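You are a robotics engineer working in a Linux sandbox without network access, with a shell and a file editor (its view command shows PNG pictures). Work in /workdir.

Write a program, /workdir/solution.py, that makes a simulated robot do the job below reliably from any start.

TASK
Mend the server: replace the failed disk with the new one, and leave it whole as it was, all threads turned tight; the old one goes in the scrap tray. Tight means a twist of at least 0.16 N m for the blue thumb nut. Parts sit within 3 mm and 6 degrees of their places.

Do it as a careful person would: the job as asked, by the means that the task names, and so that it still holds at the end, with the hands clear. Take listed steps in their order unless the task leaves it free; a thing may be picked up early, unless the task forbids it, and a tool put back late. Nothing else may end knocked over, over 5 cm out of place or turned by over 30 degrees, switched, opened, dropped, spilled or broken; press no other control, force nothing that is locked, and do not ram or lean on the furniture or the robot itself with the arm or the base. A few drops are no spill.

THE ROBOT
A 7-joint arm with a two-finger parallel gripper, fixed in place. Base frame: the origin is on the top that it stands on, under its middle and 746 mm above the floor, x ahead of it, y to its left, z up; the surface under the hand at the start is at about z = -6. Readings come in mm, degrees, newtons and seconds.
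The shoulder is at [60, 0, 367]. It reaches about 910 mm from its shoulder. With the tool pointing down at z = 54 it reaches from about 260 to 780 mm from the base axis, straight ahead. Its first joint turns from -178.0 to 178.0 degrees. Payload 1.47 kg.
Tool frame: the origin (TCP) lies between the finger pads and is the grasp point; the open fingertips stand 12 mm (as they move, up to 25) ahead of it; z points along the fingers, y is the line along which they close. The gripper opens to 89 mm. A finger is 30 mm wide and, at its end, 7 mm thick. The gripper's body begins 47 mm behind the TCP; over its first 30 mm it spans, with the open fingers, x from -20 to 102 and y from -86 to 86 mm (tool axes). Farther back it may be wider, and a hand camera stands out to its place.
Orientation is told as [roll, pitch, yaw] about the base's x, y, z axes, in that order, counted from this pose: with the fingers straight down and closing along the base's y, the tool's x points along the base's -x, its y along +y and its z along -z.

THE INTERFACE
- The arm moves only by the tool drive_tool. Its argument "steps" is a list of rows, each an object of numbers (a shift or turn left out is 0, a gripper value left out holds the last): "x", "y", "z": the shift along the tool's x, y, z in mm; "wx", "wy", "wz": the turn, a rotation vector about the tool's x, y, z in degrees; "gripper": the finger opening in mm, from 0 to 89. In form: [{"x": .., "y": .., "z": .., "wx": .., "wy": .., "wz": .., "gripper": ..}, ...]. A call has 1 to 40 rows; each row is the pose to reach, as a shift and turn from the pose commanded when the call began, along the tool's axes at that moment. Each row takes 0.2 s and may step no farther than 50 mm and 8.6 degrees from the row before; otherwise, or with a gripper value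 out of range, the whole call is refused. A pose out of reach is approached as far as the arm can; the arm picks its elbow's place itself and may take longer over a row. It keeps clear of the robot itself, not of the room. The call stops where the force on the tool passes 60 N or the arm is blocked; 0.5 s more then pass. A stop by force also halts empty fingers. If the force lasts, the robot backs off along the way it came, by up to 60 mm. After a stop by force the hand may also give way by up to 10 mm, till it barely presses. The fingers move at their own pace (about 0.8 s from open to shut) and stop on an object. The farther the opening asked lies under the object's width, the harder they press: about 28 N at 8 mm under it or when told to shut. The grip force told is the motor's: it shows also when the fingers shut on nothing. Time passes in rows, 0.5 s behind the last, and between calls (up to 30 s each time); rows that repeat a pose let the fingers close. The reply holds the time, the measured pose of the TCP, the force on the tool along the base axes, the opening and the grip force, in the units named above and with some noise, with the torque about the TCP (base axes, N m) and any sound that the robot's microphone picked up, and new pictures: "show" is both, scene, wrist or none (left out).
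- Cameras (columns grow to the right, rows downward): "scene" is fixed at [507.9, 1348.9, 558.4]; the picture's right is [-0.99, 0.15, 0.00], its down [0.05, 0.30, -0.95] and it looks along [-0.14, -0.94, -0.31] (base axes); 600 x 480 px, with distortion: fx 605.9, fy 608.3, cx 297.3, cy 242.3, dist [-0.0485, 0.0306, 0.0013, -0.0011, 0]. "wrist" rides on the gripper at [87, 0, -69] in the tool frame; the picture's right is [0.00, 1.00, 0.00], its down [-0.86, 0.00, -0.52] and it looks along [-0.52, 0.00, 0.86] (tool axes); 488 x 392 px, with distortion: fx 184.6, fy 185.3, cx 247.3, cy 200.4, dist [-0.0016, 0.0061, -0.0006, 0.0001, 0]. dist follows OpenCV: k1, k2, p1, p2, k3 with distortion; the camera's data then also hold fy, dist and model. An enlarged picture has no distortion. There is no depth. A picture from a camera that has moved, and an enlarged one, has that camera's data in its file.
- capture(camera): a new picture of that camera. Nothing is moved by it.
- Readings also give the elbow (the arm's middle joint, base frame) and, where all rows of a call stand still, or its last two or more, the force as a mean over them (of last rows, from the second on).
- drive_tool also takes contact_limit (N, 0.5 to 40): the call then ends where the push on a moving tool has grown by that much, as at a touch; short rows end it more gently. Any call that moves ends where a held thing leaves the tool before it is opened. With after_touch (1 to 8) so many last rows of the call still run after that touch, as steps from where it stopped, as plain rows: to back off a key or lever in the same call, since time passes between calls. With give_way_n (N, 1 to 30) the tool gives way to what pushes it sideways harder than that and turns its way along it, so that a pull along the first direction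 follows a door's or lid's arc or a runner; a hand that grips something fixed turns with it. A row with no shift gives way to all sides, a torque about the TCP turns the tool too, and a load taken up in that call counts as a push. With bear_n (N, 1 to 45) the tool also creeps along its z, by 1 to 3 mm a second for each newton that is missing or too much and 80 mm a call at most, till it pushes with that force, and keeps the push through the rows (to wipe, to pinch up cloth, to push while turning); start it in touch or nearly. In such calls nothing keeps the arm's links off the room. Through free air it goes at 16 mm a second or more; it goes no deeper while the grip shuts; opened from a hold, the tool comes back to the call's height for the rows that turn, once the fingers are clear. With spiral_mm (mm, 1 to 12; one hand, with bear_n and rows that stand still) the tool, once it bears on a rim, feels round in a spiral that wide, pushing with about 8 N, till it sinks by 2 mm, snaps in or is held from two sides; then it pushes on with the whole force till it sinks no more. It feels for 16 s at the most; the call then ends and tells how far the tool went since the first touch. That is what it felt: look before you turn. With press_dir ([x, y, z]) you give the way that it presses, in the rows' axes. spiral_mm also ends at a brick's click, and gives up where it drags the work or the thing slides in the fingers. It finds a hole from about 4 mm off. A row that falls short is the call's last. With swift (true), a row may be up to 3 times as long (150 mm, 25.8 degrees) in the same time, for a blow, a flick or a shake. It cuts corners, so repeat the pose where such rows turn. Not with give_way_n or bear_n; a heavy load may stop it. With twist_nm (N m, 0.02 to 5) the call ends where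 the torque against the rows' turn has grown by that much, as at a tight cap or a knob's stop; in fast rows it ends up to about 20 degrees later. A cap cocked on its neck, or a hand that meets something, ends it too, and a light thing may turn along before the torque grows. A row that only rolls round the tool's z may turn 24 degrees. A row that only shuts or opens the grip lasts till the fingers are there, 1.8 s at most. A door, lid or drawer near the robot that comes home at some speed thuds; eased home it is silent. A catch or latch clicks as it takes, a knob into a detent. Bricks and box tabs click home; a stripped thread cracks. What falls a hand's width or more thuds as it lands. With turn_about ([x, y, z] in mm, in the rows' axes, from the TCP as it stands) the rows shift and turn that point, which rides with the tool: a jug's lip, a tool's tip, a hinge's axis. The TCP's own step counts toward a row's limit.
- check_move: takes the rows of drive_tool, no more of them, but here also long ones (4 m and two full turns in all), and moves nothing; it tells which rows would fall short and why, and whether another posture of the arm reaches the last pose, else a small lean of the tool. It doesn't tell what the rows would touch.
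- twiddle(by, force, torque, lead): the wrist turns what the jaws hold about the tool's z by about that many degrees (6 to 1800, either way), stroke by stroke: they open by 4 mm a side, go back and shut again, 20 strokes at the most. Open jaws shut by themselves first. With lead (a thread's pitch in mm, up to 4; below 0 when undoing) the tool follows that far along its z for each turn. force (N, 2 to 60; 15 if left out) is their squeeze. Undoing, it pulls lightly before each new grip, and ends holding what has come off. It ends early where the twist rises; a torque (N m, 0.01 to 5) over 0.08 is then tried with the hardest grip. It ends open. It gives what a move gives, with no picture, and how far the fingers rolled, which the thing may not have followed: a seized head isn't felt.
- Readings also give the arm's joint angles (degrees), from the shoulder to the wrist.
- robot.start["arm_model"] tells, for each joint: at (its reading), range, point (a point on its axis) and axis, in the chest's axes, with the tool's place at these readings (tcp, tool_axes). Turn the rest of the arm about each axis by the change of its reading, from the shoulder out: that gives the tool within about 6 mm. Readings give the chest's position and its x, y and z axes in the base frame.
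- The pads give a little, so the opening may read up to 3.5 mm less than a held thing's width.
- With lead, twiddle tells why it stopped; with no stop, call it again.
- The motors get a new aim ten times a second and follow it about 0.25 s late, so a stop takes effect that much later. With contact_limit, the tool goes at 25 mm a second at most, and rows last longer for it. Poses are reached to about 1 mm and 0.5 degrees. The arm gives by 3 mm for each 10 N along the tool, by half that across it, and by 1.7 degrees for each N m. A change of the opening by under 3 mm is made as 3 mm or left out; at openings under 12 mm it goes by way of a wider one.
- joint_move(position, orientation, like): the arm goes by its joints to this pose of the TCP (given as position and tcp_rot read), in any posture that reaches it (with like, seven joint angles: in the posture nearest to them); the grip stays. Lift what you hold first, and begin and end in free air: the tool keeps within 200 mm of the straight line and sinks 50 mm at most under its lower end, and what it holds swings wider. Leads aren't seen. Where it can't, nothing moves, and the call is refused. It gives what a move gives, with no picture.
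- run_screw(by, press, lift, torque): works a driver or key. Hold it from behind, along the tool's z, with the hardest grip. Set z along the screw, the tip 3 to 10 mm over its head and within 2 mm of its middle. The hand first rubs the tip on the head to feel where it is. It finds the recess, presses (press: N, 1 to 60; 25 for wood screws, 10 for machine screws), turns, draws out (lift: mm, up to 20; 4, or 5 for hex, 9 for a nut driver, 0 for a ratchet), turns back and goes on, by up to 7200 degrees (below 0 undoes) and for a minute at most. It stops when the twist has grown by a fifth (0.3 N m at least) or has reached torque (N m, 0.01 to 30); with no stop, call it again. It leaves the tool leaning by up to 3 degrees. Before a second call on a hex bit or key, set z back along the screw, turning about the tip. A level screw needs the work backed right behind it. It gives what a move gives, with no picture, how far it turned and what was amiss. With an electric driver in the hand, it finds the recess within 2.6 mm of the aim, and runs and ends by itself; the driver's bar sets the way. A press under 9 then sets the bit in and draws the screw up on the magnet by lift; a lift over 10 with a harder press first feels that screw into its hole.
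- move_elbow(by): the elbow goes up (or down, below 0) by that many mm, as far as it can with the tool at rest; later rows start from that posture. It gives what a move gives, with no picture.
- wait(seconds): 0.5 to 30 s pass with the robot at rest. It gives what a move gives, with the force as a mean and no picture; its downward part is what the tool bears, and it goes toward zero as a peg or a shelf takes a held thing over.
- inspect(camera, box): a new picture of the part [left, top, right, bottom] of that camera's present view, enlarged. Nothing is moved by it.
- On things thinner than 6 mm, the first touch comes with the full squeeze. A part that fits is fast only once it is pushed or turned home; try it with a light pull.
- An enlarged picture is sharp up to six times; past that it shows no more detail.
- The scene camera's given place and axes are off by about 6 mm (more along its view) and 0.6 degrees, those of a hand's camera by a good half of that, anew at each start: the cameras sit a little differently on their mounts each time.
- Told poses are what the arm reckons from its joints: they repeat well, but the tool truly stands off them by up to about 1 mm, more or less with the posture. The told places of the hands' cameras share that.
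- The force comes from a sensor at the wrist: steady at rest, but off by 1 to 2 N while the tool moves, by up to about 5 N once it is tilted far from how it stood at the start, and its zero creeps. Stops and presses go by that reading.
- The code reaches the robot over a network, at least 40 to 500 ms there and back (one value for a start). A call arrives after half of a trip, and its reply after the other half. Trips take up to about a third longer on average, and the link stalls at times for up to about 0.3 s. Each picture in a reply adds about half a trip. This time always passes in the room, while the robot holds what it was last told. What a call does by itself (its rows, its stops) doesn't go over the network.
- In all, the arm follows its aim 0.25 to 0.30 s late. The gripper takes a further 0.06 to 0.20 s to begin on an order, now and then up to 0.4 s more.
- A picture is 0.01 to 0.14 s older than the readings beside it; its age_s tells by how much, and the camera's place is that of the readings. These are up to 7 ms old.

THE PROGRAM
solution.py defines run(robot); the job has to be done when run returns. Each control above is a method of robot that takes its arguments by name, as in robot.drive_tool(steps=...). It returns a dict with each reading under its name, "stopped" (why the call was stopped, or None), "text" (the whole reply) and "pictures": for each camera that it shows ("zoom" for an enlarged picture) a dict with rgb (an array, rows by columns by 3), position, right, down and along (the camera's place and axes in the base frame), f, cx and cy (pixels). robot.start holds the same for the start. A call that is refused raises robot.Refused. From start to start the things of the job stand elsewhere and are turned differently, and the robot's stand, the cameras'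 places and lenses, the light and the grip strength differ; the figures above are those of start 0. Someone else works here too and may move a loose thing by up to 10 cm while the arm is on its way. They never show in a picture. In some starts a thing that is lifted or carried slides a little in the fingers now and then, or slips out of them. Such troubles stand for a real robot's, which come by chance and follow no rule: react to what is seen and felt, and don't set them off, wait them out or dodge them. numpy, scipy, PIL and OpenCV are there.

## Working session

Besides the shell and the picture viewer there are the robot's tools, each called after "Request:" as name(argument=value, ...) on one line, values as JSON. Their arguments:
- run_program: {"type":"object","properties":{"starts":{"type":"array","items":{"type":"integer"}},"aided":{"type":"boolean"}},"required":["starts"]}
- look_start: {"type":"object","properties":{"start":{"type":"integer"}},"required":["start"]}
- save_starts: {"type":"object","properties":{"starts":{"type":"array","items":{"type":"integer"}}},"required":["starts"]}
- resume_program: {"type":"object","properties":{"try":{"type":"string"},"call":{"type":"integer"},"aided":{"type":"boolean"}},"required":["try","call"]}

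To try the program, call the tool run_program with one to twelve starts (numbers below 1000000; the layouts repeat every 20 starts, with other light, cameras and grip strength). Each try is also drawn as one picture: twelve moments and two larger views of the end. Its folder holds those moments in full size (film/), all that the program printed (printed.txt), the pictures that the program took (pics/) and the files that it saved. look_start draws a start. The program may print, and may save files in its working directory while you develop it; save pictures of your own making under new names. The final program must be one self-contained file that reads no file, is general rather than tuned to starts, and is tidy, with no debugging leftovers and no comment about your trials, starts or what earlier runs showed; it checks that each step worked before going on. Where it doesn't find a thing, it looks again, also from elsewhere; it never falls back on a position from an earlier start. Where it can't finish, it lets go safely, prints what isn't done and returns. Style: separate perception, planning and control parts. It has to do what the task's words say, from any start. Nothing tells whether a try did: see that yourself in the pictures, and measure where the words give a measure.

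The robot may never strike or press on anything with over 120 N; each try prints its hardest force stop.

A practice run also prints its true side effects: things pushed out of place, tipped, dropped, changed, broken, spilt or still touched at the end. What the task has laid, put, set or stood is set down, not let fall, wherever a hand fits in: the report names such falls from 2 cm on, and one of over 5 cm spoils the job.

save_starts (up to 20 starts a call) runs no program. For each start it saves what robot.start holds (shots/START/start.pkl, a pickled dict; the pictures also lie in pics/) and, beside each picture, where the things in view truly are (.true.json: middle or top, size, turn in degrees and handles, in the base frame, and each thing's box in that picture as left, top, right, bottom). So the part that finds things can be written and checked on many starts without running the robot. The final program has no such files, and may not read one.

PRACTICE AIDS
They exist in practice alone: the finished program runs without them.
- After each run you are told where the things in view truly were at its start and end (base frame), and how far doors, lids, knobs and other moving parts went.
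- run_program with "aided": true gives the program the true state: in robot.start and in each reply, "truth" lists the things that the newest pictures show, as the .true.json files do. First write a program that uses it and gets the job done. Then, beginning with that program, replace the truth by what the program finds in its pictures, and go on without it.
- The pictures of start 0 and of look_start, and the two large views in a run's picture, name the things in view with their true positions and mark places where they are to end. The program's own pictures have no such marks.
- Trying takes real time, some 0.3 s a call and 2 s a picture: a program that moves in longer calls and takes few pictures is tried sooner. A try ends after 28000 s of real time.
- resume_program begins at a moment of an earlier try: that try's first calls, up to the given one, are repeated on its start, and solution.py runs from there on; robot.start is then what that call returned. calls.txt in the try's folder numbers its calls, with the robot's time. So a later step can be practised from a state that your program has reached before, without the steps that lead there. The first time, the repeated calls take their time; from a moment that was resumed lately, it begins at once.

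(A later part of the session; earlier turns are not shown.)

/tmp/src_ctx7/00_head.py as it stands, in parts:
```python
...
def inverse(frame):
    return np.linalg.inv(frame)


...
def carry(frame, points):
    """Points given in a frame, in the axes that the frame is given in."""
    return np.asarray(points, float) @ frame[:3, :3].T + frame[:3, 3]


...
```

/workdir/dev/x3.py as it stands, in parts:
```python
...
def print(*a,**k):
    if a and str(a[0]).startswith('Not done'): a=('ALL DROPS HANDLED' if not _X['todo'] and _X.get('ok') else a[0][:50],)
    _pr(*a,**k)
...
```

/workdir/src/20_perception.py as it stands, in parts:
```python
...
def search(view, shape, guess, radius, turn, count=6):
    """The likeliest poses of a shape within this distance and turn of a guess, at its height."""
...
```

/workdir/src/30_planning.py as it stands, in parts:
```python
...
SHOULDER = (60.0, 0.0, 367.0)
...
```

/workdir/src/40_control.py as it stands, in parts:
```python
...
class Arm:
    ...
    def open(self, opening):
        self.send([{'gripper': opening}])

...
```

Request:
run_program(starts=[0,1,3,4,5,6,8,9], aided=true)

```text
start 0: the program ran to its end; ended at 1455 s after 664 calls; force stops 0; side effects: none; picture: runs/032_start0/film.png
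truly, at the start (base frame, mm): silver hood middle [389.0, 300.0, 124.0], turned -126.0 degrees; new disk middle [284.0, 191.0, 54.0], turned -126.0 degrees; blue thumb nut middle [423.0, 347.0, 157.0], turned 155.0 degrees; blue thumb nut middle [354.0, 253.0, 156.0], turned -91.0 degrees; scrap tray top [230.0, 100.0, 4.0], turned -126.0 degrees; server case middle [389.0, 300.0, 80.0], turned -126.0 degrees; small green work tray middle [397.0, 294.0, 11.0], turned -126.0 degrees
truly, at the end (base frame, mm): yellow clamp bar middle [393.0, 121.0, 5.0], turned 54.0 degrees; twin fan deck middle [454.0, 513.0, 7.0], turned -126.0 degrees; silver hood middle [571.0, 388.0, 40.0], turned -126.0 degrees; good disk middle [410.0, 329.0, 68.0], turned -126.0 degrees; good disk middle [395.0, 310.0, 68.0], turned -126.0 degrees; new disk middle [284.0, 190.0, 54.0], turned -126.0 degrees; good disk middle [367.0, 271.0, 68.0], turned -126.0 degrees; blue thumb nut middle [500.0, 439.0, 7.0], turned -179.0 degrees; blue thumb nut middle [189.0, 442.0, 1.0], turned 122.0 degrees; failed disk middle [381.0, 290.0, 68.0], turned -126.0 degrees; scrap tray top [230.0, 100.0, 4.0], turned -126.0 degrees; server leaflet middle [617.0, 139.0, 126.0], turned -128.0 degrees; server case middle [388.0, 300.0, 80.0], turned -126.0 degrees; scrap tray middle [230.0, 100.0, 15.0], turned -126.0 degrees; small green work tray middle [397.0, 294.0, 11.0], turned -126.0 degrees
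Trouble: stopped in row 1: the held thing left the tool.
Trouble: the fingers met something on their way to the first thumb nut.
Trouble: stopped in row 7: the held thing left the tool.
Trouble: stopped in row 19: the held thing left the tool.
GIVEN UP first thumb nut
Trouble: FORCED second thumb nut.
Trouble: FORCED fan deck.
Trouble: FORCED clamp bar.
Trouble: it found no way there; nothing moved.
Trouble: stopped in row 19: the held thing left the tool.
Trouble: something is in the way of the clamp bar.
The server is mended.
t 1454.9

start 1: the program ran to its end; ended at 1175 s after 581 calls; force stops 0; side effects: none; picture: runs/032_start1/film.png
truly, at the start (base frame, mm): silver hood middle [400.0, -339.0, 122.0], turned -77.0 degrees; new disk middle [415.0, -489.0, 52.0], turned -77.0 degrees; blue thumb nut middle [386.0, -282.0, 153.0], turned -77.0 degrees; blue thumb nut middle [413.0, -395.0, 153.0], turned -77.0 degrees; scrap tray top [449.0, -589.0, 2.0], turned -77.0 degrees; server leaflet middle [668.0, -217.0, 124.0], turned -81.0 degrees; server case middle [400.0, -339.0, 78.0], turned -77.0 degrees; small green work tray middle [409.0, -337.0, 9.0], turned -77.0 degrees
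truly, at the end (base frame, mm): yellow clamp bar middle [286.0, -149.0, 3.0], turned -77.0 degrees; twin fan deck middle [425.0, -76.0, 5.0], turned -76.0 degrees; silver hood middle [267.0, -610.0, 32.0], turned -77.0 degrees; good disk middle [391.0, -304.0, 66.0], turned -77.0 degrees; good disk middle [397.0, -327.0, 66.0], turned -77.0 degrees; new disk middle [415.0, -489.0, 52.0], turned -77.0 degrees; good disk middle [408.0, -374.0, 66.0], turned -77.0 degrees; blue thumb nut middle [355.0, -125.0, 5.0], turned -142.0 degrees; blue thumb nut middle [457.0, -174.0, 5.0], turned 69.0 degrees; failed disk middle [402.0, -351.0, 66.0], turned -77.0 degrees; scrap tray top [449.0, -589.0, 2.0], turned -77.0 degrees; server case middle [400.0, -339.0, 78.0], turned -77.0 degrees; small green work tray middle [409.0, -337.0, 9.0], turned -77.0 degrees; server leaflet middle [668.0, -217.0, 124.0], turned -81.0 degrees
Trouble: it found no way there; nothing moved.
Trouble: FORCED first thumb nut.
Trouble: stopped in row 14: the held thing left the tool.
Trouble: it found no way there; nothing moved.
Trouble: FORCED second thumb nut.
Trouble: there is no way to grip the second thumb nut.
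Trouble: FORCED fan deck.
Trouble: stopped in row 5: the held thing left the tool.
Trouble: FORCED clamp bar.
The server is mended.
t 1175.4

start 3: the program ran to its end; ended at 1904 s after 881 calls; force stops 0; side effects: none; picture: runs/032_start3/film.png
truly, at the start (base frame, mm): silver hood middle [488.0, -177.0, 127.0], turned 175.0 degrees; new disk middle [341.0, -144.0, 57.0], turned 175.0 degrees; blue thumb nut middle [546.0, -183.0, 159.0], turned 175.0 degrees; blue thumb nut middle [430.0, -172.0, 159.0], turned 175.0 degrees; scrap tray top [235.0, -144.0, 7.0], turned 175.0 degrees; server case middle [488.0, -177.0, 83.0], turned 175.0 degrees
truly, at the end (base frame, mm): yellow clamp bar middle [650.0, -279.0, 8.0], turned -5.0 degrees; twin fan deck middle [658.0, -199.0, 10.0], turned 174.0 degrees; silver hood middle [315.0, 127.0, 37.0], turned 175.0 degrees; good disk middle [524.0, -181.0, 71.0], turned 175.0 degrees; good disk middle [500.0, -178.0, 71.0], turned 175.0 degrees; new disk middle [341.0, -144.0, 57.0], turned 175.0 degrees; good disk middle [452.0, -174.0, 71.0], turned 175.0 degrees; blue thumb nut middle [563.0, 25.0, 9.0], turned -140.0 degrees; blue thumb nut middle [505.0, -2.0, 9.0], turned 129.0 degrees; failed disk middle [476.0, -176.0, 71.0], turned 175.0 degrees; scrap tray top [235.0, -144.0, 7.0], turned 175.0 degrees; server case middle [488.0, -177.0, 83.0], turned 175.0 degrees; server leaflet middle [493.0, -486.0, 130.0], turned 178.0 degrees; small green work tray middle [487.0, -187.0, 14.0], turned 175.0 degrees
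Trouble: FORCED first thumb nut.
Trouble: the first thumb nut cannot be made out in the hand.
Trouble: the first thumb nut cannot be made out in the hand.
Trouble: the first thumb nut cannot be made out in the hand.
GIVEN UP first thumb nut
Trouble: FORCED second thumb nut.
Trouble: the second thumb nut cannot be turned upright.
Trouble: the second thumb nut cannot be made out in the hand.
Trouble: the second thumb nut cannot be made out in the hand.
Trouble: the second thumb nut cannot be made out in the hand.
GIVEN UP second thumb nut
Trouble: FORCED fan deck.
Trouble: FORCED clamp bar.
Trouble: it found no way there; nothing moved.
The server is mended.
t 1904.4

start 4: the program ran to its end; ended at 1626 s after 798 calls; force stops 0; side effects: none; picture: runs/032_start4/film.png
truly, at the start (base frame, mm): silver hood middle [401.0, -303.0, 128.0], turned -59.0 degrees; new disk middle [462.0, -442.0, 57.0], turned -59.0 degrees; blue thumb nut middle [371.0, -254.0, 159.0], turned -59.0 degrees; blue thumb nut middle [431.0, -353.0, 159.0], turned -59.0 degrees; scrap tray top [525.0, -526.0, 7.0], turned -59.0 degrees; server case middle [401.0, -303.0, 83.0], turned -59.0 degrees; small green work tray middle [410.0, -298.0, 14.0], turned -59.0 degrees
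truly, at the end (base frame, mm): yellow clamp bar middle [407.0, -128.0, 8.0], turned -59.0 degrees; twin fan deck middle [475.0, -276.0, 10.0], turned -63.0 degrees; silver hood middle [212.0, -362.0, 37.0], turned -58.0 degrees; good disk middle [382.0, -274.0, 71.0], turned -59.0 degrees; good disk middle [394.0, -294.0, 71.0], turned -59.0 degrees; new disk middle [462.0, -442.0, 57.0], turned -59.0 degrees; good disk middle [419.0, -335.0, 71.0], turned -59.0 degrees; blue thumb nut middle [258.0, -461.0, 9.0], turned -104.0 degrees; blue thumb nut middle [251.0, -535.0, 9.0], turned -103.0 degrees; failed disk middle [407.0, -315.0, 71.0], turned -59.0 degrees; scrap tray top [525.0, -527.0, 7.0], turned -59.0 degrees; server leaflet middle [638.0, -137.0, 130.0], turned -53.0 degrees; server case middle [401.0, -304.0, 83.0], turned -59.0 degrees; small green work tray middle [410.0, -298.0, 14.0], turned -59.0 degrees
Trouble: FORCED first thumb nut.
Trouble: it found no way there; nothing moved.
Trouble: the first thumb nut cannot be made out in the hand.
Trouble: the first thumb nut cannot be made out in the hand.
Trouble: the first thumb nut cannot be made out in the hand.
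Trouble: something is in the way of the first thumb nut.
GIVEN UP first thumb nut
Trouble: FORCED second thumb nut.
Trouble: the second thumb nut cannot be turned upright.
Trouble: the second thumb nut cannot be made out in the hand.
Trouble: the second thumb nut cannot be made out in the hand.
Trouble: the second thumb nut cannot be made out in the hand.
GIVEN UP second thumb nut
Trouble: FORCED fan deck.
Trouble: there is no way to grip the fan deck.
Trouble: there is no way to grip the fan deck.
Trouble: there is no way to grip the fan deck.
GIVEN UP fan deck
Trouble: FORCED clamp bar.
The server is mended.
t 1625.5

start 5: the program ran to its end; ended at 1299 s after 584 calls; force stops 0; side effects: none; picture: runs/032_start5/film.png
truly, at the start (base frame, mm): silver hood middle [538.0, -179.0, 125.0], turned -171.0 degrees; new disk middle [387.0, -182.0, 54.0], turned -171.0 degrees; blue thumb nut middle [595.0, -170.0, 157.0], turned -110.0 degrees; blue thumb nut middle [481.0, -188.0, 157.0], turned 46.0 degrees; scrap tray top [285.0, -208.0, 4.0], turned -171.0 degrees; server case middle [538.0, -179.0, 80.0], turned -171.0 degrees; scrap tray middle [285.0, -208.0, 15.0], turned -171.0 degrees
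truly, at the end (base frame, mm): yellow clamp bar middle [554.0, -253.0, 5.0], turned -168.0 degrees; twin fan deck middle [572.0, -81.0, 7.0], turned -165.0 degrees; silver hood middle [504.0, 10.0, 34.0], turned -171.0 degrees; good disk middle [574.0, -174.0, 68.0], turned -171.0 degrees; good disk middle [550.0, -178.0, 68.0], turned -171.0 degrees; new disk middle [387.0, -183.0, 54.0], turned -171.0 degrees; good disk middle [502.0, -185.0, 68.0], turned -171.0 degrees; blue thumb nut middle [706.0, -89.0, 7.0], turned 36.0 degrees; blue thumb nut middle [698.0, -164.0, 7.0], turned 92.0 degrees; failed disk middle [526.0, -181.0, 68.0], turned -171.0 degrees; server case middle [538.0, -179.0, 80.0], turned -171.0 degrees; small green work tray middle [540.0, -189.0, 11.0], turned -171.0 degrees; server leaflet middle [653.0, -469.0, 127.0], turned -176.0 degrees; scrap tray middle [285.0, -208.0, 15.0], turned -171.0 degrees
Trouble: FORCED first thumb nut.
Trouble: the arm fell short of its aim.
Trouble: the arm fell short of its aim.
Trouble: the arm fell short of its aim.
Trouble: the arm fell short of its aim.
Trouble: the arm fell short of its aim.
Trouble: the arm fell short of its aim.
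Trouble: the arm fell short of its aim.
Trouble: the arm fell short of its aim.
Trouble: the arm fell short of its aim.
GIVEN UP first thumb nut
Trouble: FORCED second thumb nut.
Trouble: stopped in row 10: the held thing left the tool.
Trouble: stopped in row 5: the held thing left the tool.
Trouble: FORCED fan deck.
Trouble: the fingers met something beside the fan deck.
Trouble: the fan deck does not stay in its place.
GIVEN UP fan deck
Trouble: FORCED clamp bar.
Trouble: there is no way to grip the clamp bar.
Trouble: there is no way to grip the clamp bar.
Trouble: there is no way to grip the clamp bar.
GIVEN UP clamp bar
The server is mended.
t 1298.7

start 6: the program ran to its end; ended at 1481 s after 647 calls; force stops 0; side effects: none; picture: runs/032_start6/film.png
truly, at the start (base frame, mm): silver hood middle [492.0, -103.0, 126.0], turned -177.0 degrees; new disk middle [341.0, -90.0, 55.0], turned -177.0 degrees; blue thumb nut middle [550.0, -100.0, 158.0], turned 107.0 degrees; blue thumb nut middle [434.0, -106.0, 158.0], turned 89.0 degrees
truly, at the end (base frame, mm): yellow clamp bar middle [340.0, -222.0, 6.0], turned -177.0 degrees; twin fan deck middle [494.0, -190.0, 8.0], turned -178.0 degrees; silver hood middle [730.0, -17.0, 41.0], turned -177.0 degrees; good disk middle [527.0, -101.0, 69.0], turned -177.0 degrees; good disk middle [503.0, -102.0, 69.0], turned -177.0 degrees; new disk middle [341.0, -91.0, 55.0], turned -177.0 degrees; good disk middle [456.0, -105.0, 69.0], turned -177.0 degrees; blue thumb nut middle [650.0, -189.0, 8.0], turned -81.0 degrees; blue thumb nut middle [667.0, -101.0, 8.0], turned 60.0 degrees; failed disk middle [479.0, -104.0, 69.0], turned -177.0 degrees; scrap tray top [236.0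, -106.0, 5.0], turned -177.0 degrees; scrap tray middle [236.0, -106.0, 16.0], turned -177.0 degrees; server leaflet middle [517.0, -383.0, 128.0], turned -179.0 degrees; server case middle [491.0, -103.0, 81.0], turned -177.0 degrees; small green work tray middle [492.0, -113.0, 12.0], turned -177.0 degrees
Trouble: FORCED first thumb nut.
Trouble: the fingers met something on their way to the first thumb nut.
Trouble: stopped in row 9: the held thing left the tool.
Trouble: FORCED second thumb nut.
Trouble: stopped in row 13: the held thing left the tool.
Trouble: FORCED fan deck.
Trouble: there is no way to grip the fan deck.
Trouble: there is no way to grip the fan deck.
Trouble: there is no way to grip the fan deck.
GIVEN UP fan deck
Trouble: FORCED clamp bar.
Trouble: stopped in row 6: the held thing left the tool.
The server is mended.
t 1480.5

start 8: the program ran to its end; ended at 1488 s after 683 calls; force stops 0; side effects: none; picture: runs/032_start8/film.png
truly, at the start (base frame, mm): silver hood middle [436.0, -275.0, 127.0], turned -59.0 degrees; new disk middle [495.0, -414.0, 56.0], turned -59.0 degrees; blue thumb nut middle [406.0, -225.0, 158.0], turned -59.0 degrees; blue thumb nut middle [465.0, -325.0, 158.0], turned -59.0 degrees; scrap tray top [557.0, -499.0, 6.0], turned -59.0 degrees; server case middle [436.0, -275.0, 82.0], turned -59.0 degrees; small green work tray middle [444.0, -270.0, 13.0], turned -59.0 degrees; scrap tray middle [557.0, -499.0, 17.0], turned -59.0 degrees; server leaflet middle [654.0, -43.0, 129.0], turned -61.0 degrees
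truly, at the end (base frame, mm): yellow clamp bar middle [443.0, -103.0, 7.0], turned -60.0 degrees; twin fan deck middle [357.0, -519.0, 3.0], turned -59.0 degrees; silver hood middle [270.0, -374.0, 36.0], turned -60.0 degrees; good disk middle [417.0, -244.0, 70.0], turned -59.0 degrees; good disk middle [430.0, -265.0, 70.0], turned -59.0 degrees; new disk middle [495.0, -414.0, 56.0], turned -59.0 degrees; good disk middle [454.0, -306.0, 70.0], turned -59.0 degrees; blue thumb nut middle [331.0, -86.0, 9.0], turned -70.0 degrees; blue thumb nut middle [331.0, -23.0, 14.0], turned -105.0 degrees; failed disk middle [442.0, -285.0, 70.0], turned -59.0 degrees; scrap tray top [557.0, -499.0, 6.0], turned -59.0 degrees; server leaflet middle [654.0, -43.0, 129.0], turned -61.0 degrees; server case middle [436.0, -275.0, 82.0], turned -59.0 degrees; small green work tray middle [444.0, -270.0, 13.0], turned -59.0 degrees
Trouble: FORCED first thumb nut.
Trouble: FORCED second thumb nut.
Trouble: it found no way there; nothing moved.
Trouble: the arm fell short of its aim.
Trouble: the arm fell short of its aim.
Trouble: the arm fell short of its aim.
Trouble: the arm fell short of its aim.
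Trouble: the arm fell short of its aim.
Trouble: the arm fell short of its aim.
Trouble: it found no way there; nothing moved.
Trouble: the arm fell short of its aim.
GIVEN UP second thumb nut
Trouble: FORCED fan deck.
Trouble: FORCED clamp bar.
The server is mended.
t 1487.5

start 9: the program ran to its end; ended at 1898 s after 809 calls; force stops 0; side effects: none; picture: runs/032_start9/film.png
truly, at the start (base frame, mm): silver hood middle [395.0, -269.0, 130.0], turned 180.0 degrees; new disk middle [246.0, -247.0, 59.0], turned 180.0 degrees; blue thumb nut middle [453.0, -269.0, 161.0], turned 180.0 degrees; blue thumb nut middle [337.0, -268.0, 161.0], turned -90.0 degrees
truly, at the end (base frame, mm): yellow clamp bar middle [420.0, -349.0, 24.0], turned 179.0 degrees; twin fan deck middle [425.0, -348.0, 12.0], turned -179.0 degrees; silver hood middle [581.0, -260.0, 46.0], turned 179.0 degrees; good disk middle [431.0, -269.0, 73.0], turned 180.0 degrees; good disk middle [407.0, -269.0, 73.0], turned 180.0 degrees; new disk middle [245.0, -247.0, 59.0], turned 180.0 degrees; good disk middle [359.0, -268.0, 73.0], turned 180.0 degrees; blue thumb nut middle [541.0, -372.0, 17.0], turned 135.0 degrees; blue thumb nut middle [502.0, -125.0, 11.0], turned -12.0 degrees; failed disk middle [383.0, -269.0, 73.0], turned 180.0 degrees; server case middle [395.0, -269.0, 85.0], turned 180.0 degrees; small green work tray middle [395.0, -279.0, 16.0], turned 180.0 degrees; server leaflet middle [372.0, -577.0, 132.0], turned 179.0 degrees
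Trouble: FORCED first thumb nut.
Trouble: the fingers met something on their way to the first thumb nut.
Trouble: stopped in row 7: the held thing left the tool.
Trouble: stopped in row 4: the held thing left the tool.
GIVEN UP first thumb nut
Trouble: FORCED second thumb nut.
Trouble: stopped in row 30: the held thing left the tool.
Trouble: the fingers met something on their way to the second thumb nut.
Trouble: stopped in row 4: the held thing left the tool.
GIVEN UP second thumb nut
Trouble: FORCED fan deck.
Trouble: there is no way to grip the fan deck.
Trouble: there is no way to grip the fan deck.
Trouble: there is no way to grip the fan deck.
GIVEN UP fan deck
Trouble: FORCED clamp bar.
Trouble: stopped in row 25: the held thing left the tool.
The server is mended.
t 1898.2
```

```bash
cd /workdir; cat > dev/gr.py <<'EOF'
import re,sys,glob,collections
# outcomes of each kind of grip
T=collections.defaultdict(list)
for run in sorted(sum((glob.glob(f'/workdir/runs/{r}*') for r in sys.argv[2:]),[])):
    L=open(run+'/log.txt').read().split('\n'); g=None; cur=None
    for n,l in enumerate(L):
        m=re.search(r'GRIP (.*?) (w\S+) (\w+) at \[(.*?)\] z \[(.*?)\] x \[(.*?)\] \[(.*?)\]',l)
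        if m:
            at,z,x,p=[[float(v) for v in m[i].split()] for i in (4,5,6,7)]
            import math
            g=(m[1],m[2],round(math.hypot(*at[:2])),round(at[2]),round(math.degrees(math.acos(-z[2]))),'lean',int(round(p[4]/30)*30))
        if '> grasp' in l and g and sys.argv[1] in g[0]: cur=(g[1:],n)
        if cur and ('> let_go' in l or '!!' in l):
            o='ok' if 'let_go' in l else 'F' if 'FORCED' in l else re.search(r"Trouble\('(.*)'|Refused",l)[0][-14:-1].replace(' ','_')+f'@{run[-10:].replace("_start",":")}:{n}'
            T[cur[0]].append(o); cur=None
for k,v in sorted(T.items()): print(*k,'ok',v.count('ok')+v.count('F'),*[o for o in v if o not in('ok','F')])
EOF
python3 dev/gr.py nut 029 031 032; grep -n "UNTWIST" runs/032_start1/log.txt | head -3 | sed 's/{[^}]*}//; s/F \[.*\] Tz [^ ]*//' | cut -c1-150
```

```text
w11 30 9 90 lean 90 ok 39 left_the_tool@032:0:316 left_the_tool@032:0:399 t_in_the_hand@032:3:263 t_in_the_hand@032:3:599 t_in_the_hand@032:3:785 t_in_the_hand@032:4:323 rst_thumb_nut@032:4:414 t_in_the_hand@032:4:712 t_in_the_hand@032:4:831 left_the_tool@032:6:225 rt_of_its_aim@032:8:508 left_the_tool@032:9:370 left_the_tool@032:9:405 left_the_tool@032:9:612 left_the_tool@032:9:833
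w11 33 9 90 lean 90 ok 2 ond_thumb_nut@031:0:279 t_in_the_hand@032:4:198
w24.5 0 -12 180 lean 180 ok 7 left_the_tool@032:5:213
w24.5 0 -11 180 lean 180 ok 4
w24.5 0 26 0 lean 0 ok 41 left_the_tool@031:9:264
w24.5 0 26 0 lean 30 ok 1
w24.5 0 27 0 lean 0 ok 2 left_the_tool@031:0:119 ond_thumb_nut@031:1:336
w24.5 4 -17 150 lean 180 ok 1 left_the_tool@032:1:116
w24.5 4 31 30 lean 0 ok 2
w24.5 5 -15 150 lean 180 ok 1
w24.5 7 -12 180 lean 180 ok 2
w24.5 10 30 20 lean 0 ok 1
w24.5 12 -12 120 lean 180 ok 9 left_the_tool@032:6:458
w24.5 12 26 60 lean 90 ok 1
w24.5 13 -17 140 lean 180 ok 1
w24.5 16 -12 120 lean 90 ok 37
w24.5 16 -12 120 lean 180 ok 9 apart,_not_24@031:1:114 left_the_tool@031:1:149 left_the_tool@031:1:189
w24.5 16 26 60 lean 90 ok 6 left_the_tool@029:1:188
65:  126.9     send 1   -> [-145.4   93.9  287.3    0.   170.7]  g 23.2 j -139 15 121 133 -26 53 74  
82:  147.7     send 1   -> [-154.2  140.5  400.1   57.   174.8]  g 88.5 j -19 -7 -1 113 0 68 0  
136:  271.7     send 1   -> [ 120.1 -232.5  399.     2.1  179.8]  g 88.8 j -72 10 -3 93 1 77 0  
```

```bash
cd /workdir; cat > dev/f.sh <<'EOF'
#!/bin/bash
# f.sh RUN LINES : compact moves with joints
sed -n "$2p" /workdir/runs/$1/log.txt | grep -v " > \|check every" | uniq -f3 | sed 's/{[^}]*}//g; s/F \[.*\] Tz [^ ]*//; s/\.[0-9]*//g; s/ d \[.*//; s/  */ /g' | cut -c1-130; echo
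EOF
chmod +x dev/f.sh; n=$(grep -n "fell short" runs/032_start5/log.txt | head -1 | cut -d: -f1); dev/f.sh 032_start5 $((n-14)),$((n+14));  n=$(grep -n "fell short" runs/032_start8/log.txt | head -1 | cut -d: -f1); dev/f.sh 032_start8 $((n-32)),$((n))
```

```text
 155 send 8 -> [166 -6 312 -0 173] g 20 j -14 66 10 16 -12 105 -20 
 157 send 2 -> [164 -6 323 -0 173] g 20 j -15 63 10 20 -11 104 -20 
 158 send 9 -> [158 1 324 -1 175] g 88 j -12 75 15 -4 -17 113 -21 
 160 send 9 -> [157 -1 325 -2 175] g 88 j -12 75 16 -4 -17 113 -20 
 160 locate_anywhere v014 first thumb nut sup 1 at [156 -10 -1 35 14] 73s
 186 send 6 -> [158 -0 325 -2 175] g 88 j -12 75 16 -4 -17 113 -20 
 187 send 8 -> [158 -0 326 -2 175] g 88 j -12 74 16 -4 -17 113 -20 
 189 send 9 -> [157 -4 326 -3 176] g 88 j -13 74 16 -4 -17 113 -20 
 189 locate_anywhere v017 first thumb nut sup 1 at [158 -10 4 60 13] 29s
 207 send 5 -> [159 -4 320 -3 176] g 25 j -12 75 16 -4 -17 112 -20 
 207 !! find Trouble('the arm fell short of its aim')
 210 send 1 -> [159 -4 320 -3 176] g 33 j -12 75 16 -4 -17 112 -20 
 212 send 6 -> [161 -5 349 -3 176 ] g 33 j -15 66 16 8 -16 110 -18 
 213 send 5 -> [161 -6 319 -2 176] g 25 j -13 75 16 -3 -16 112 -20 
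 213 !! find Trouble('the arm fell short of its aim')

 763 send 27 -> [-118 -213 215 142 120] g 32 j 39 -68 -102 111 -22 104 -121 
 765 send 4 -> [-118 -213 286 142 120] g 32 j 37 -64 -95 109 -16 109 -118 
 769 send 1 -> [-119 -214 286 143 120] g 32 j -142 54 80 109 -10 108 -126 
 771 send 4 -> [-118 -213 215 143 119] g 32 j -138 59 72 111 -16 101 -129 
 778 send 35 -> [-118 -214 44 143 120 ] g 32 j -128 75 55 105 -30 89 -134 
 778 locate_among v078 second thumb nut sup 0 at [-163 -182 7 143 179]
 780 send 6 -> [-136 -201 31 143 119] g 32 j -129 75 54 109 -31 86 -133 
 781 send 1 -> [-136 -202 31 142 119] g 32 j -129 75 54 109 -31 85 -133 
 781 locate_among v079 second thumb nut sup 0 at [-163 -182 7 143 179]
 784 send 9 -> [-153 -189 19 142 119] g 32 j -130 76 53 113 -33 82 -132 
 785 send 1 -> [-153 -189 19 142 119] g 24 j -131 76 53 113 -33 82 -132 
 787 send 4 -> [-153 -189 29 142 119] g 24 j -131 75 54 114 -32 83 -131 
 789 send 8 -> [-153 -189 65 142 119] g 24 j -134 71 57 117 -29 85 -130 
 789 locate_held v080 second thumb nut sup 1 at [-163 -181 54 143 179]
 789 SPOT second thumb nut [-167 -207 6 -90 90 ]
 792 send 7 -> [-152 -189 224 142 119] g 24 j -145 58 77 121 -15 98 -126 
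 799 send 28 -> [-162 -209 224 -14 179] g 24 j -129 -66 62 159 55 78 -36 
 802 send 14 -> [-167 -219 224 -89 150] g 24 j -160 -54 65 152 60 98 15 
 803 send 2 -> [-167 -219 216 -89 150] g 24 j -160 -54 66 153 61 97 15 
 810 send 31 -> [-167 -219 64 -89 150] g 24 j -175 -83 100 153 97 109 1 
 810 locate_held v081 second thumb nut sup 1 at [-167 -207 52 -90 90]
 813 send 8 -> [-168 -219 24 -89 150] g 24 j -175 -91 108 151 107 112 2 
 814 send 10 -> [-167 -219 21 -89 150] g 24 j -175 -91 108 151 107 112 2 STOP 4: touch 
 815 send 1 -> [-167 -219 21 -89 150] g 33 j -175 -91 108 151 107 112 2 
 817 send 5 -> [-167 -232 43 -89 150] g 33 j -175 -100 103 151 107 122 2 
 818 send 3 -> [-167 -241 69 -89 150] g 33 j -175 -116 97 152 111 139 5 
 818 !! let_go Trouble('the arm fell short of its aim')
```

```bash
cd /workdir; for s in 4 6 9; do n=$(grep -n "no way to grip the fan" runs/032_start$s/log.txt | head -1 | cut -d: -f1); sed -n "$((n-40)),${n}p" runs/032_start$s/log.txt | grep "GRIP fan\|check \|choose_push" | cut -c9-150 | sort | uniq -c | head -4; done; n=$(grep -n "beside the fan" runs/032_start5/log.txt | head -1 | cut -d: -f1); sed -n "$((n-12)),$((n+230))p" runs/032_start5/log.txt | grep "GRIP fan\|'contact_limit': [47]}\|!! reach" > /tmp/l.txt; sed 's/{[^}]*}//g; s/ Tz [^ ]*//; s/\.[0-9]*//g; s/ j [-0-9 ]*/ /; s/  */ /g' /tmp/l.txt | uniq -f1 | cut -c1-110 | head -24; cat dev/fk.py | head -30
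```

```text
      9   GRIP fan deck None [14.5 78.1 -0.1 -4.1  1. ]
      8  > choose_push fan deck
      3 check every row is in reach
      8 check would fall short: row 8, 9, 10, 11, 12, 13, 14, 15, 16, 17, 18 (row 8: the arm is stretched; short by 12.0 mm and 14.0 degrees; no clear
      9   GRIP fan deck None [ -1.8 -87.2  -0.4  -0.6   0.1]
      8  > choose_push fan deck
      3 check every row is in reach
      4 check would fall short: row 8, 9, 10, 11, 12, 13, 14, 15, 16, 17 (row 8: the arm is stretched; short by 11.0 mm and 18.0 degrees; no clear pos
      9   GRIP fan deck None [ 29.4 -79.3  -0.6   1.7   0. ]
      8  > choose_push fan deck
      3 check every row is in reach
 696 GRIP fan deck None [-8 88 -0 -1 0]
 717 send 17 -> [-91 91 38 90 170] F [-0, 0, 0] g 0 STOP 17: touch 
 717 !! reach_for Trouble('the fingers met something beside the fan deck')
 790 GRIP fan deck None [-35 76 -0 -4 0]
 812 send 17 -> [-116 81 34 -90 150] F [-0, 0, -0] g 0 
 817 send 18 -> [-27 81 34 -90 150] F [-0, 0, -0] g 0 
 830 GRIP fan deck None [46 76 -0 -0 0]
 858 send 17 -> [-35 80 34 -90 150] F [-0, 0, -0] g 0 
 860 send 6 -> [ -5 81 33 -90 150] F [-0, 0, -0] g 0 
 873 GRIP fan deck None [68 77 -0 -0 0]
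 898 send 17 -> [151 89 29 -90 179] F [-0, 0, -1] g 0 
 900 send 6 -> [120 90 30 -90 179] F [0, 0, -0] g 0 
 910 GRIP fan deck None [47 77 -0 0 0]
 938 send 17 -> [-33 81 34 -90 150] F [-0, 0, -0] g 0 
 940 send 6 -> [ -4 82 34 -90 150] F [-0, 0, -0] g 0 
 954 GRIP fan deck None [69 76 -0 -0 0]
import pickle,numpy as np
from scipy.spatial.transform import Rotation as R
np.set_printoptions(suppress=True,precision=1,linewidth=200)
M=pickle.load(open('/workdir/shots/0/start.pkl','rb'))['arm_model']
def fk(q):
    T=np.eye(4); pts=[]
    for j,a in zip([dict(point=p,axis=x,at=t) for p,x,t in zip(M['point'],M['axis'],M['at'])],q):
        p=np.array(j['point'],float); ax=np.array(j['axis'],float)
        pts.append((T@np.r_[p,1])[:3])
        S=np.eye(4); S[:3,:3]=R.from_rotvec(ax/np.linalg.norm(ax)*np.radians(a-j['at'])).as_matrix(); S[:3,3]=p-S[:3,:3]@p; T=T@S
    tool=np.eye(4); tool[:3,:3]=np.array(M['tool_axes']).T; tool[:3,3]=M['tcp']
    t=T@tool; t[2,3]+=366.8
    return t,np.array(pts)+(0,0,366.8)
if __name__=='__main__':

    for q in ([0,0,0,110,0,70,0],[0,0,0,180,0,0,0],[10,16,44,174,-132,59,175],[17,35,27,164,-145,69,176],[49,-115,-59,181,-67,85,10],[-87,-56,18,180,35,41,-44],[83,-61,-4,161,18,100,47]):
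        t,p=fk(q); print(q,'tcp',t[:3,3],'z',t[:3,2].round(2),'elbow',p[3],'wrist',p[5],np.linalg.norm(p[5]-p[1]).round())
```

```bash
cd /workdir; cat > /tmp/t.py <<'EOF'
exec(open('/workdir/dev/lib.py').read())
sys.path.insert(0,'/workdir/dev'); from fk import fk,M
print(M['range'])
for q in ([-12,75,16,-4,-17,113,-20],[-14,66,10,16,-12,105,-20],[-19,84,-1,27,1,68,-6],[0,60,0,40,0,80,0],[0,55,0,50,0,75,0],[0,50,0,60,0,70,0]):
    t,p=fk(q); x,y,z=carry(inverse(t),SHOULDER); print(q,t[:3,3],np.hypot(np.hypot(x,y)-76,z+247).round())
EOF
python3 /tmp/t.py; for r in runs/028*; do grep -o " j [-0-9 ]*" $r/log.txt | awk 'BEGIN{m=999}{if($5<m)m=$5}END{printf m" "}'; done
```

```text
[[-175.0, 175.0], [-116.0, 118.0], [-175.0, 175.0], [-3.0, 181.0], [-175.0, 175.0], [-95.0, 178.0], [-175.0, 175.0]]
[-12, 75, 16, -4, -17, 113, -20] [ 695.5 -153.2  323.3] 631.0
[-14, 66, 10, 16, -12, 105, -20] [ 704.6 -158.4  309.8] 648.0
[-19, 84, -1, 27, 1, 68, -6] [ 744.  -239.2   49.5] 648.0
[0, 60, 0, 40, 0, 80, 0] [766.7  -0.1 238. ] 642.0
[0, 55, 0, 50, 0, 75, 0] [756.9  -0.1 231.3] 631.0
[0, 50, 0, 60, 0, 70, 0] [742.5  -0.1 223.9] 615.0
81 66 61 56 66 72 70 82 83 74 59 62 
```

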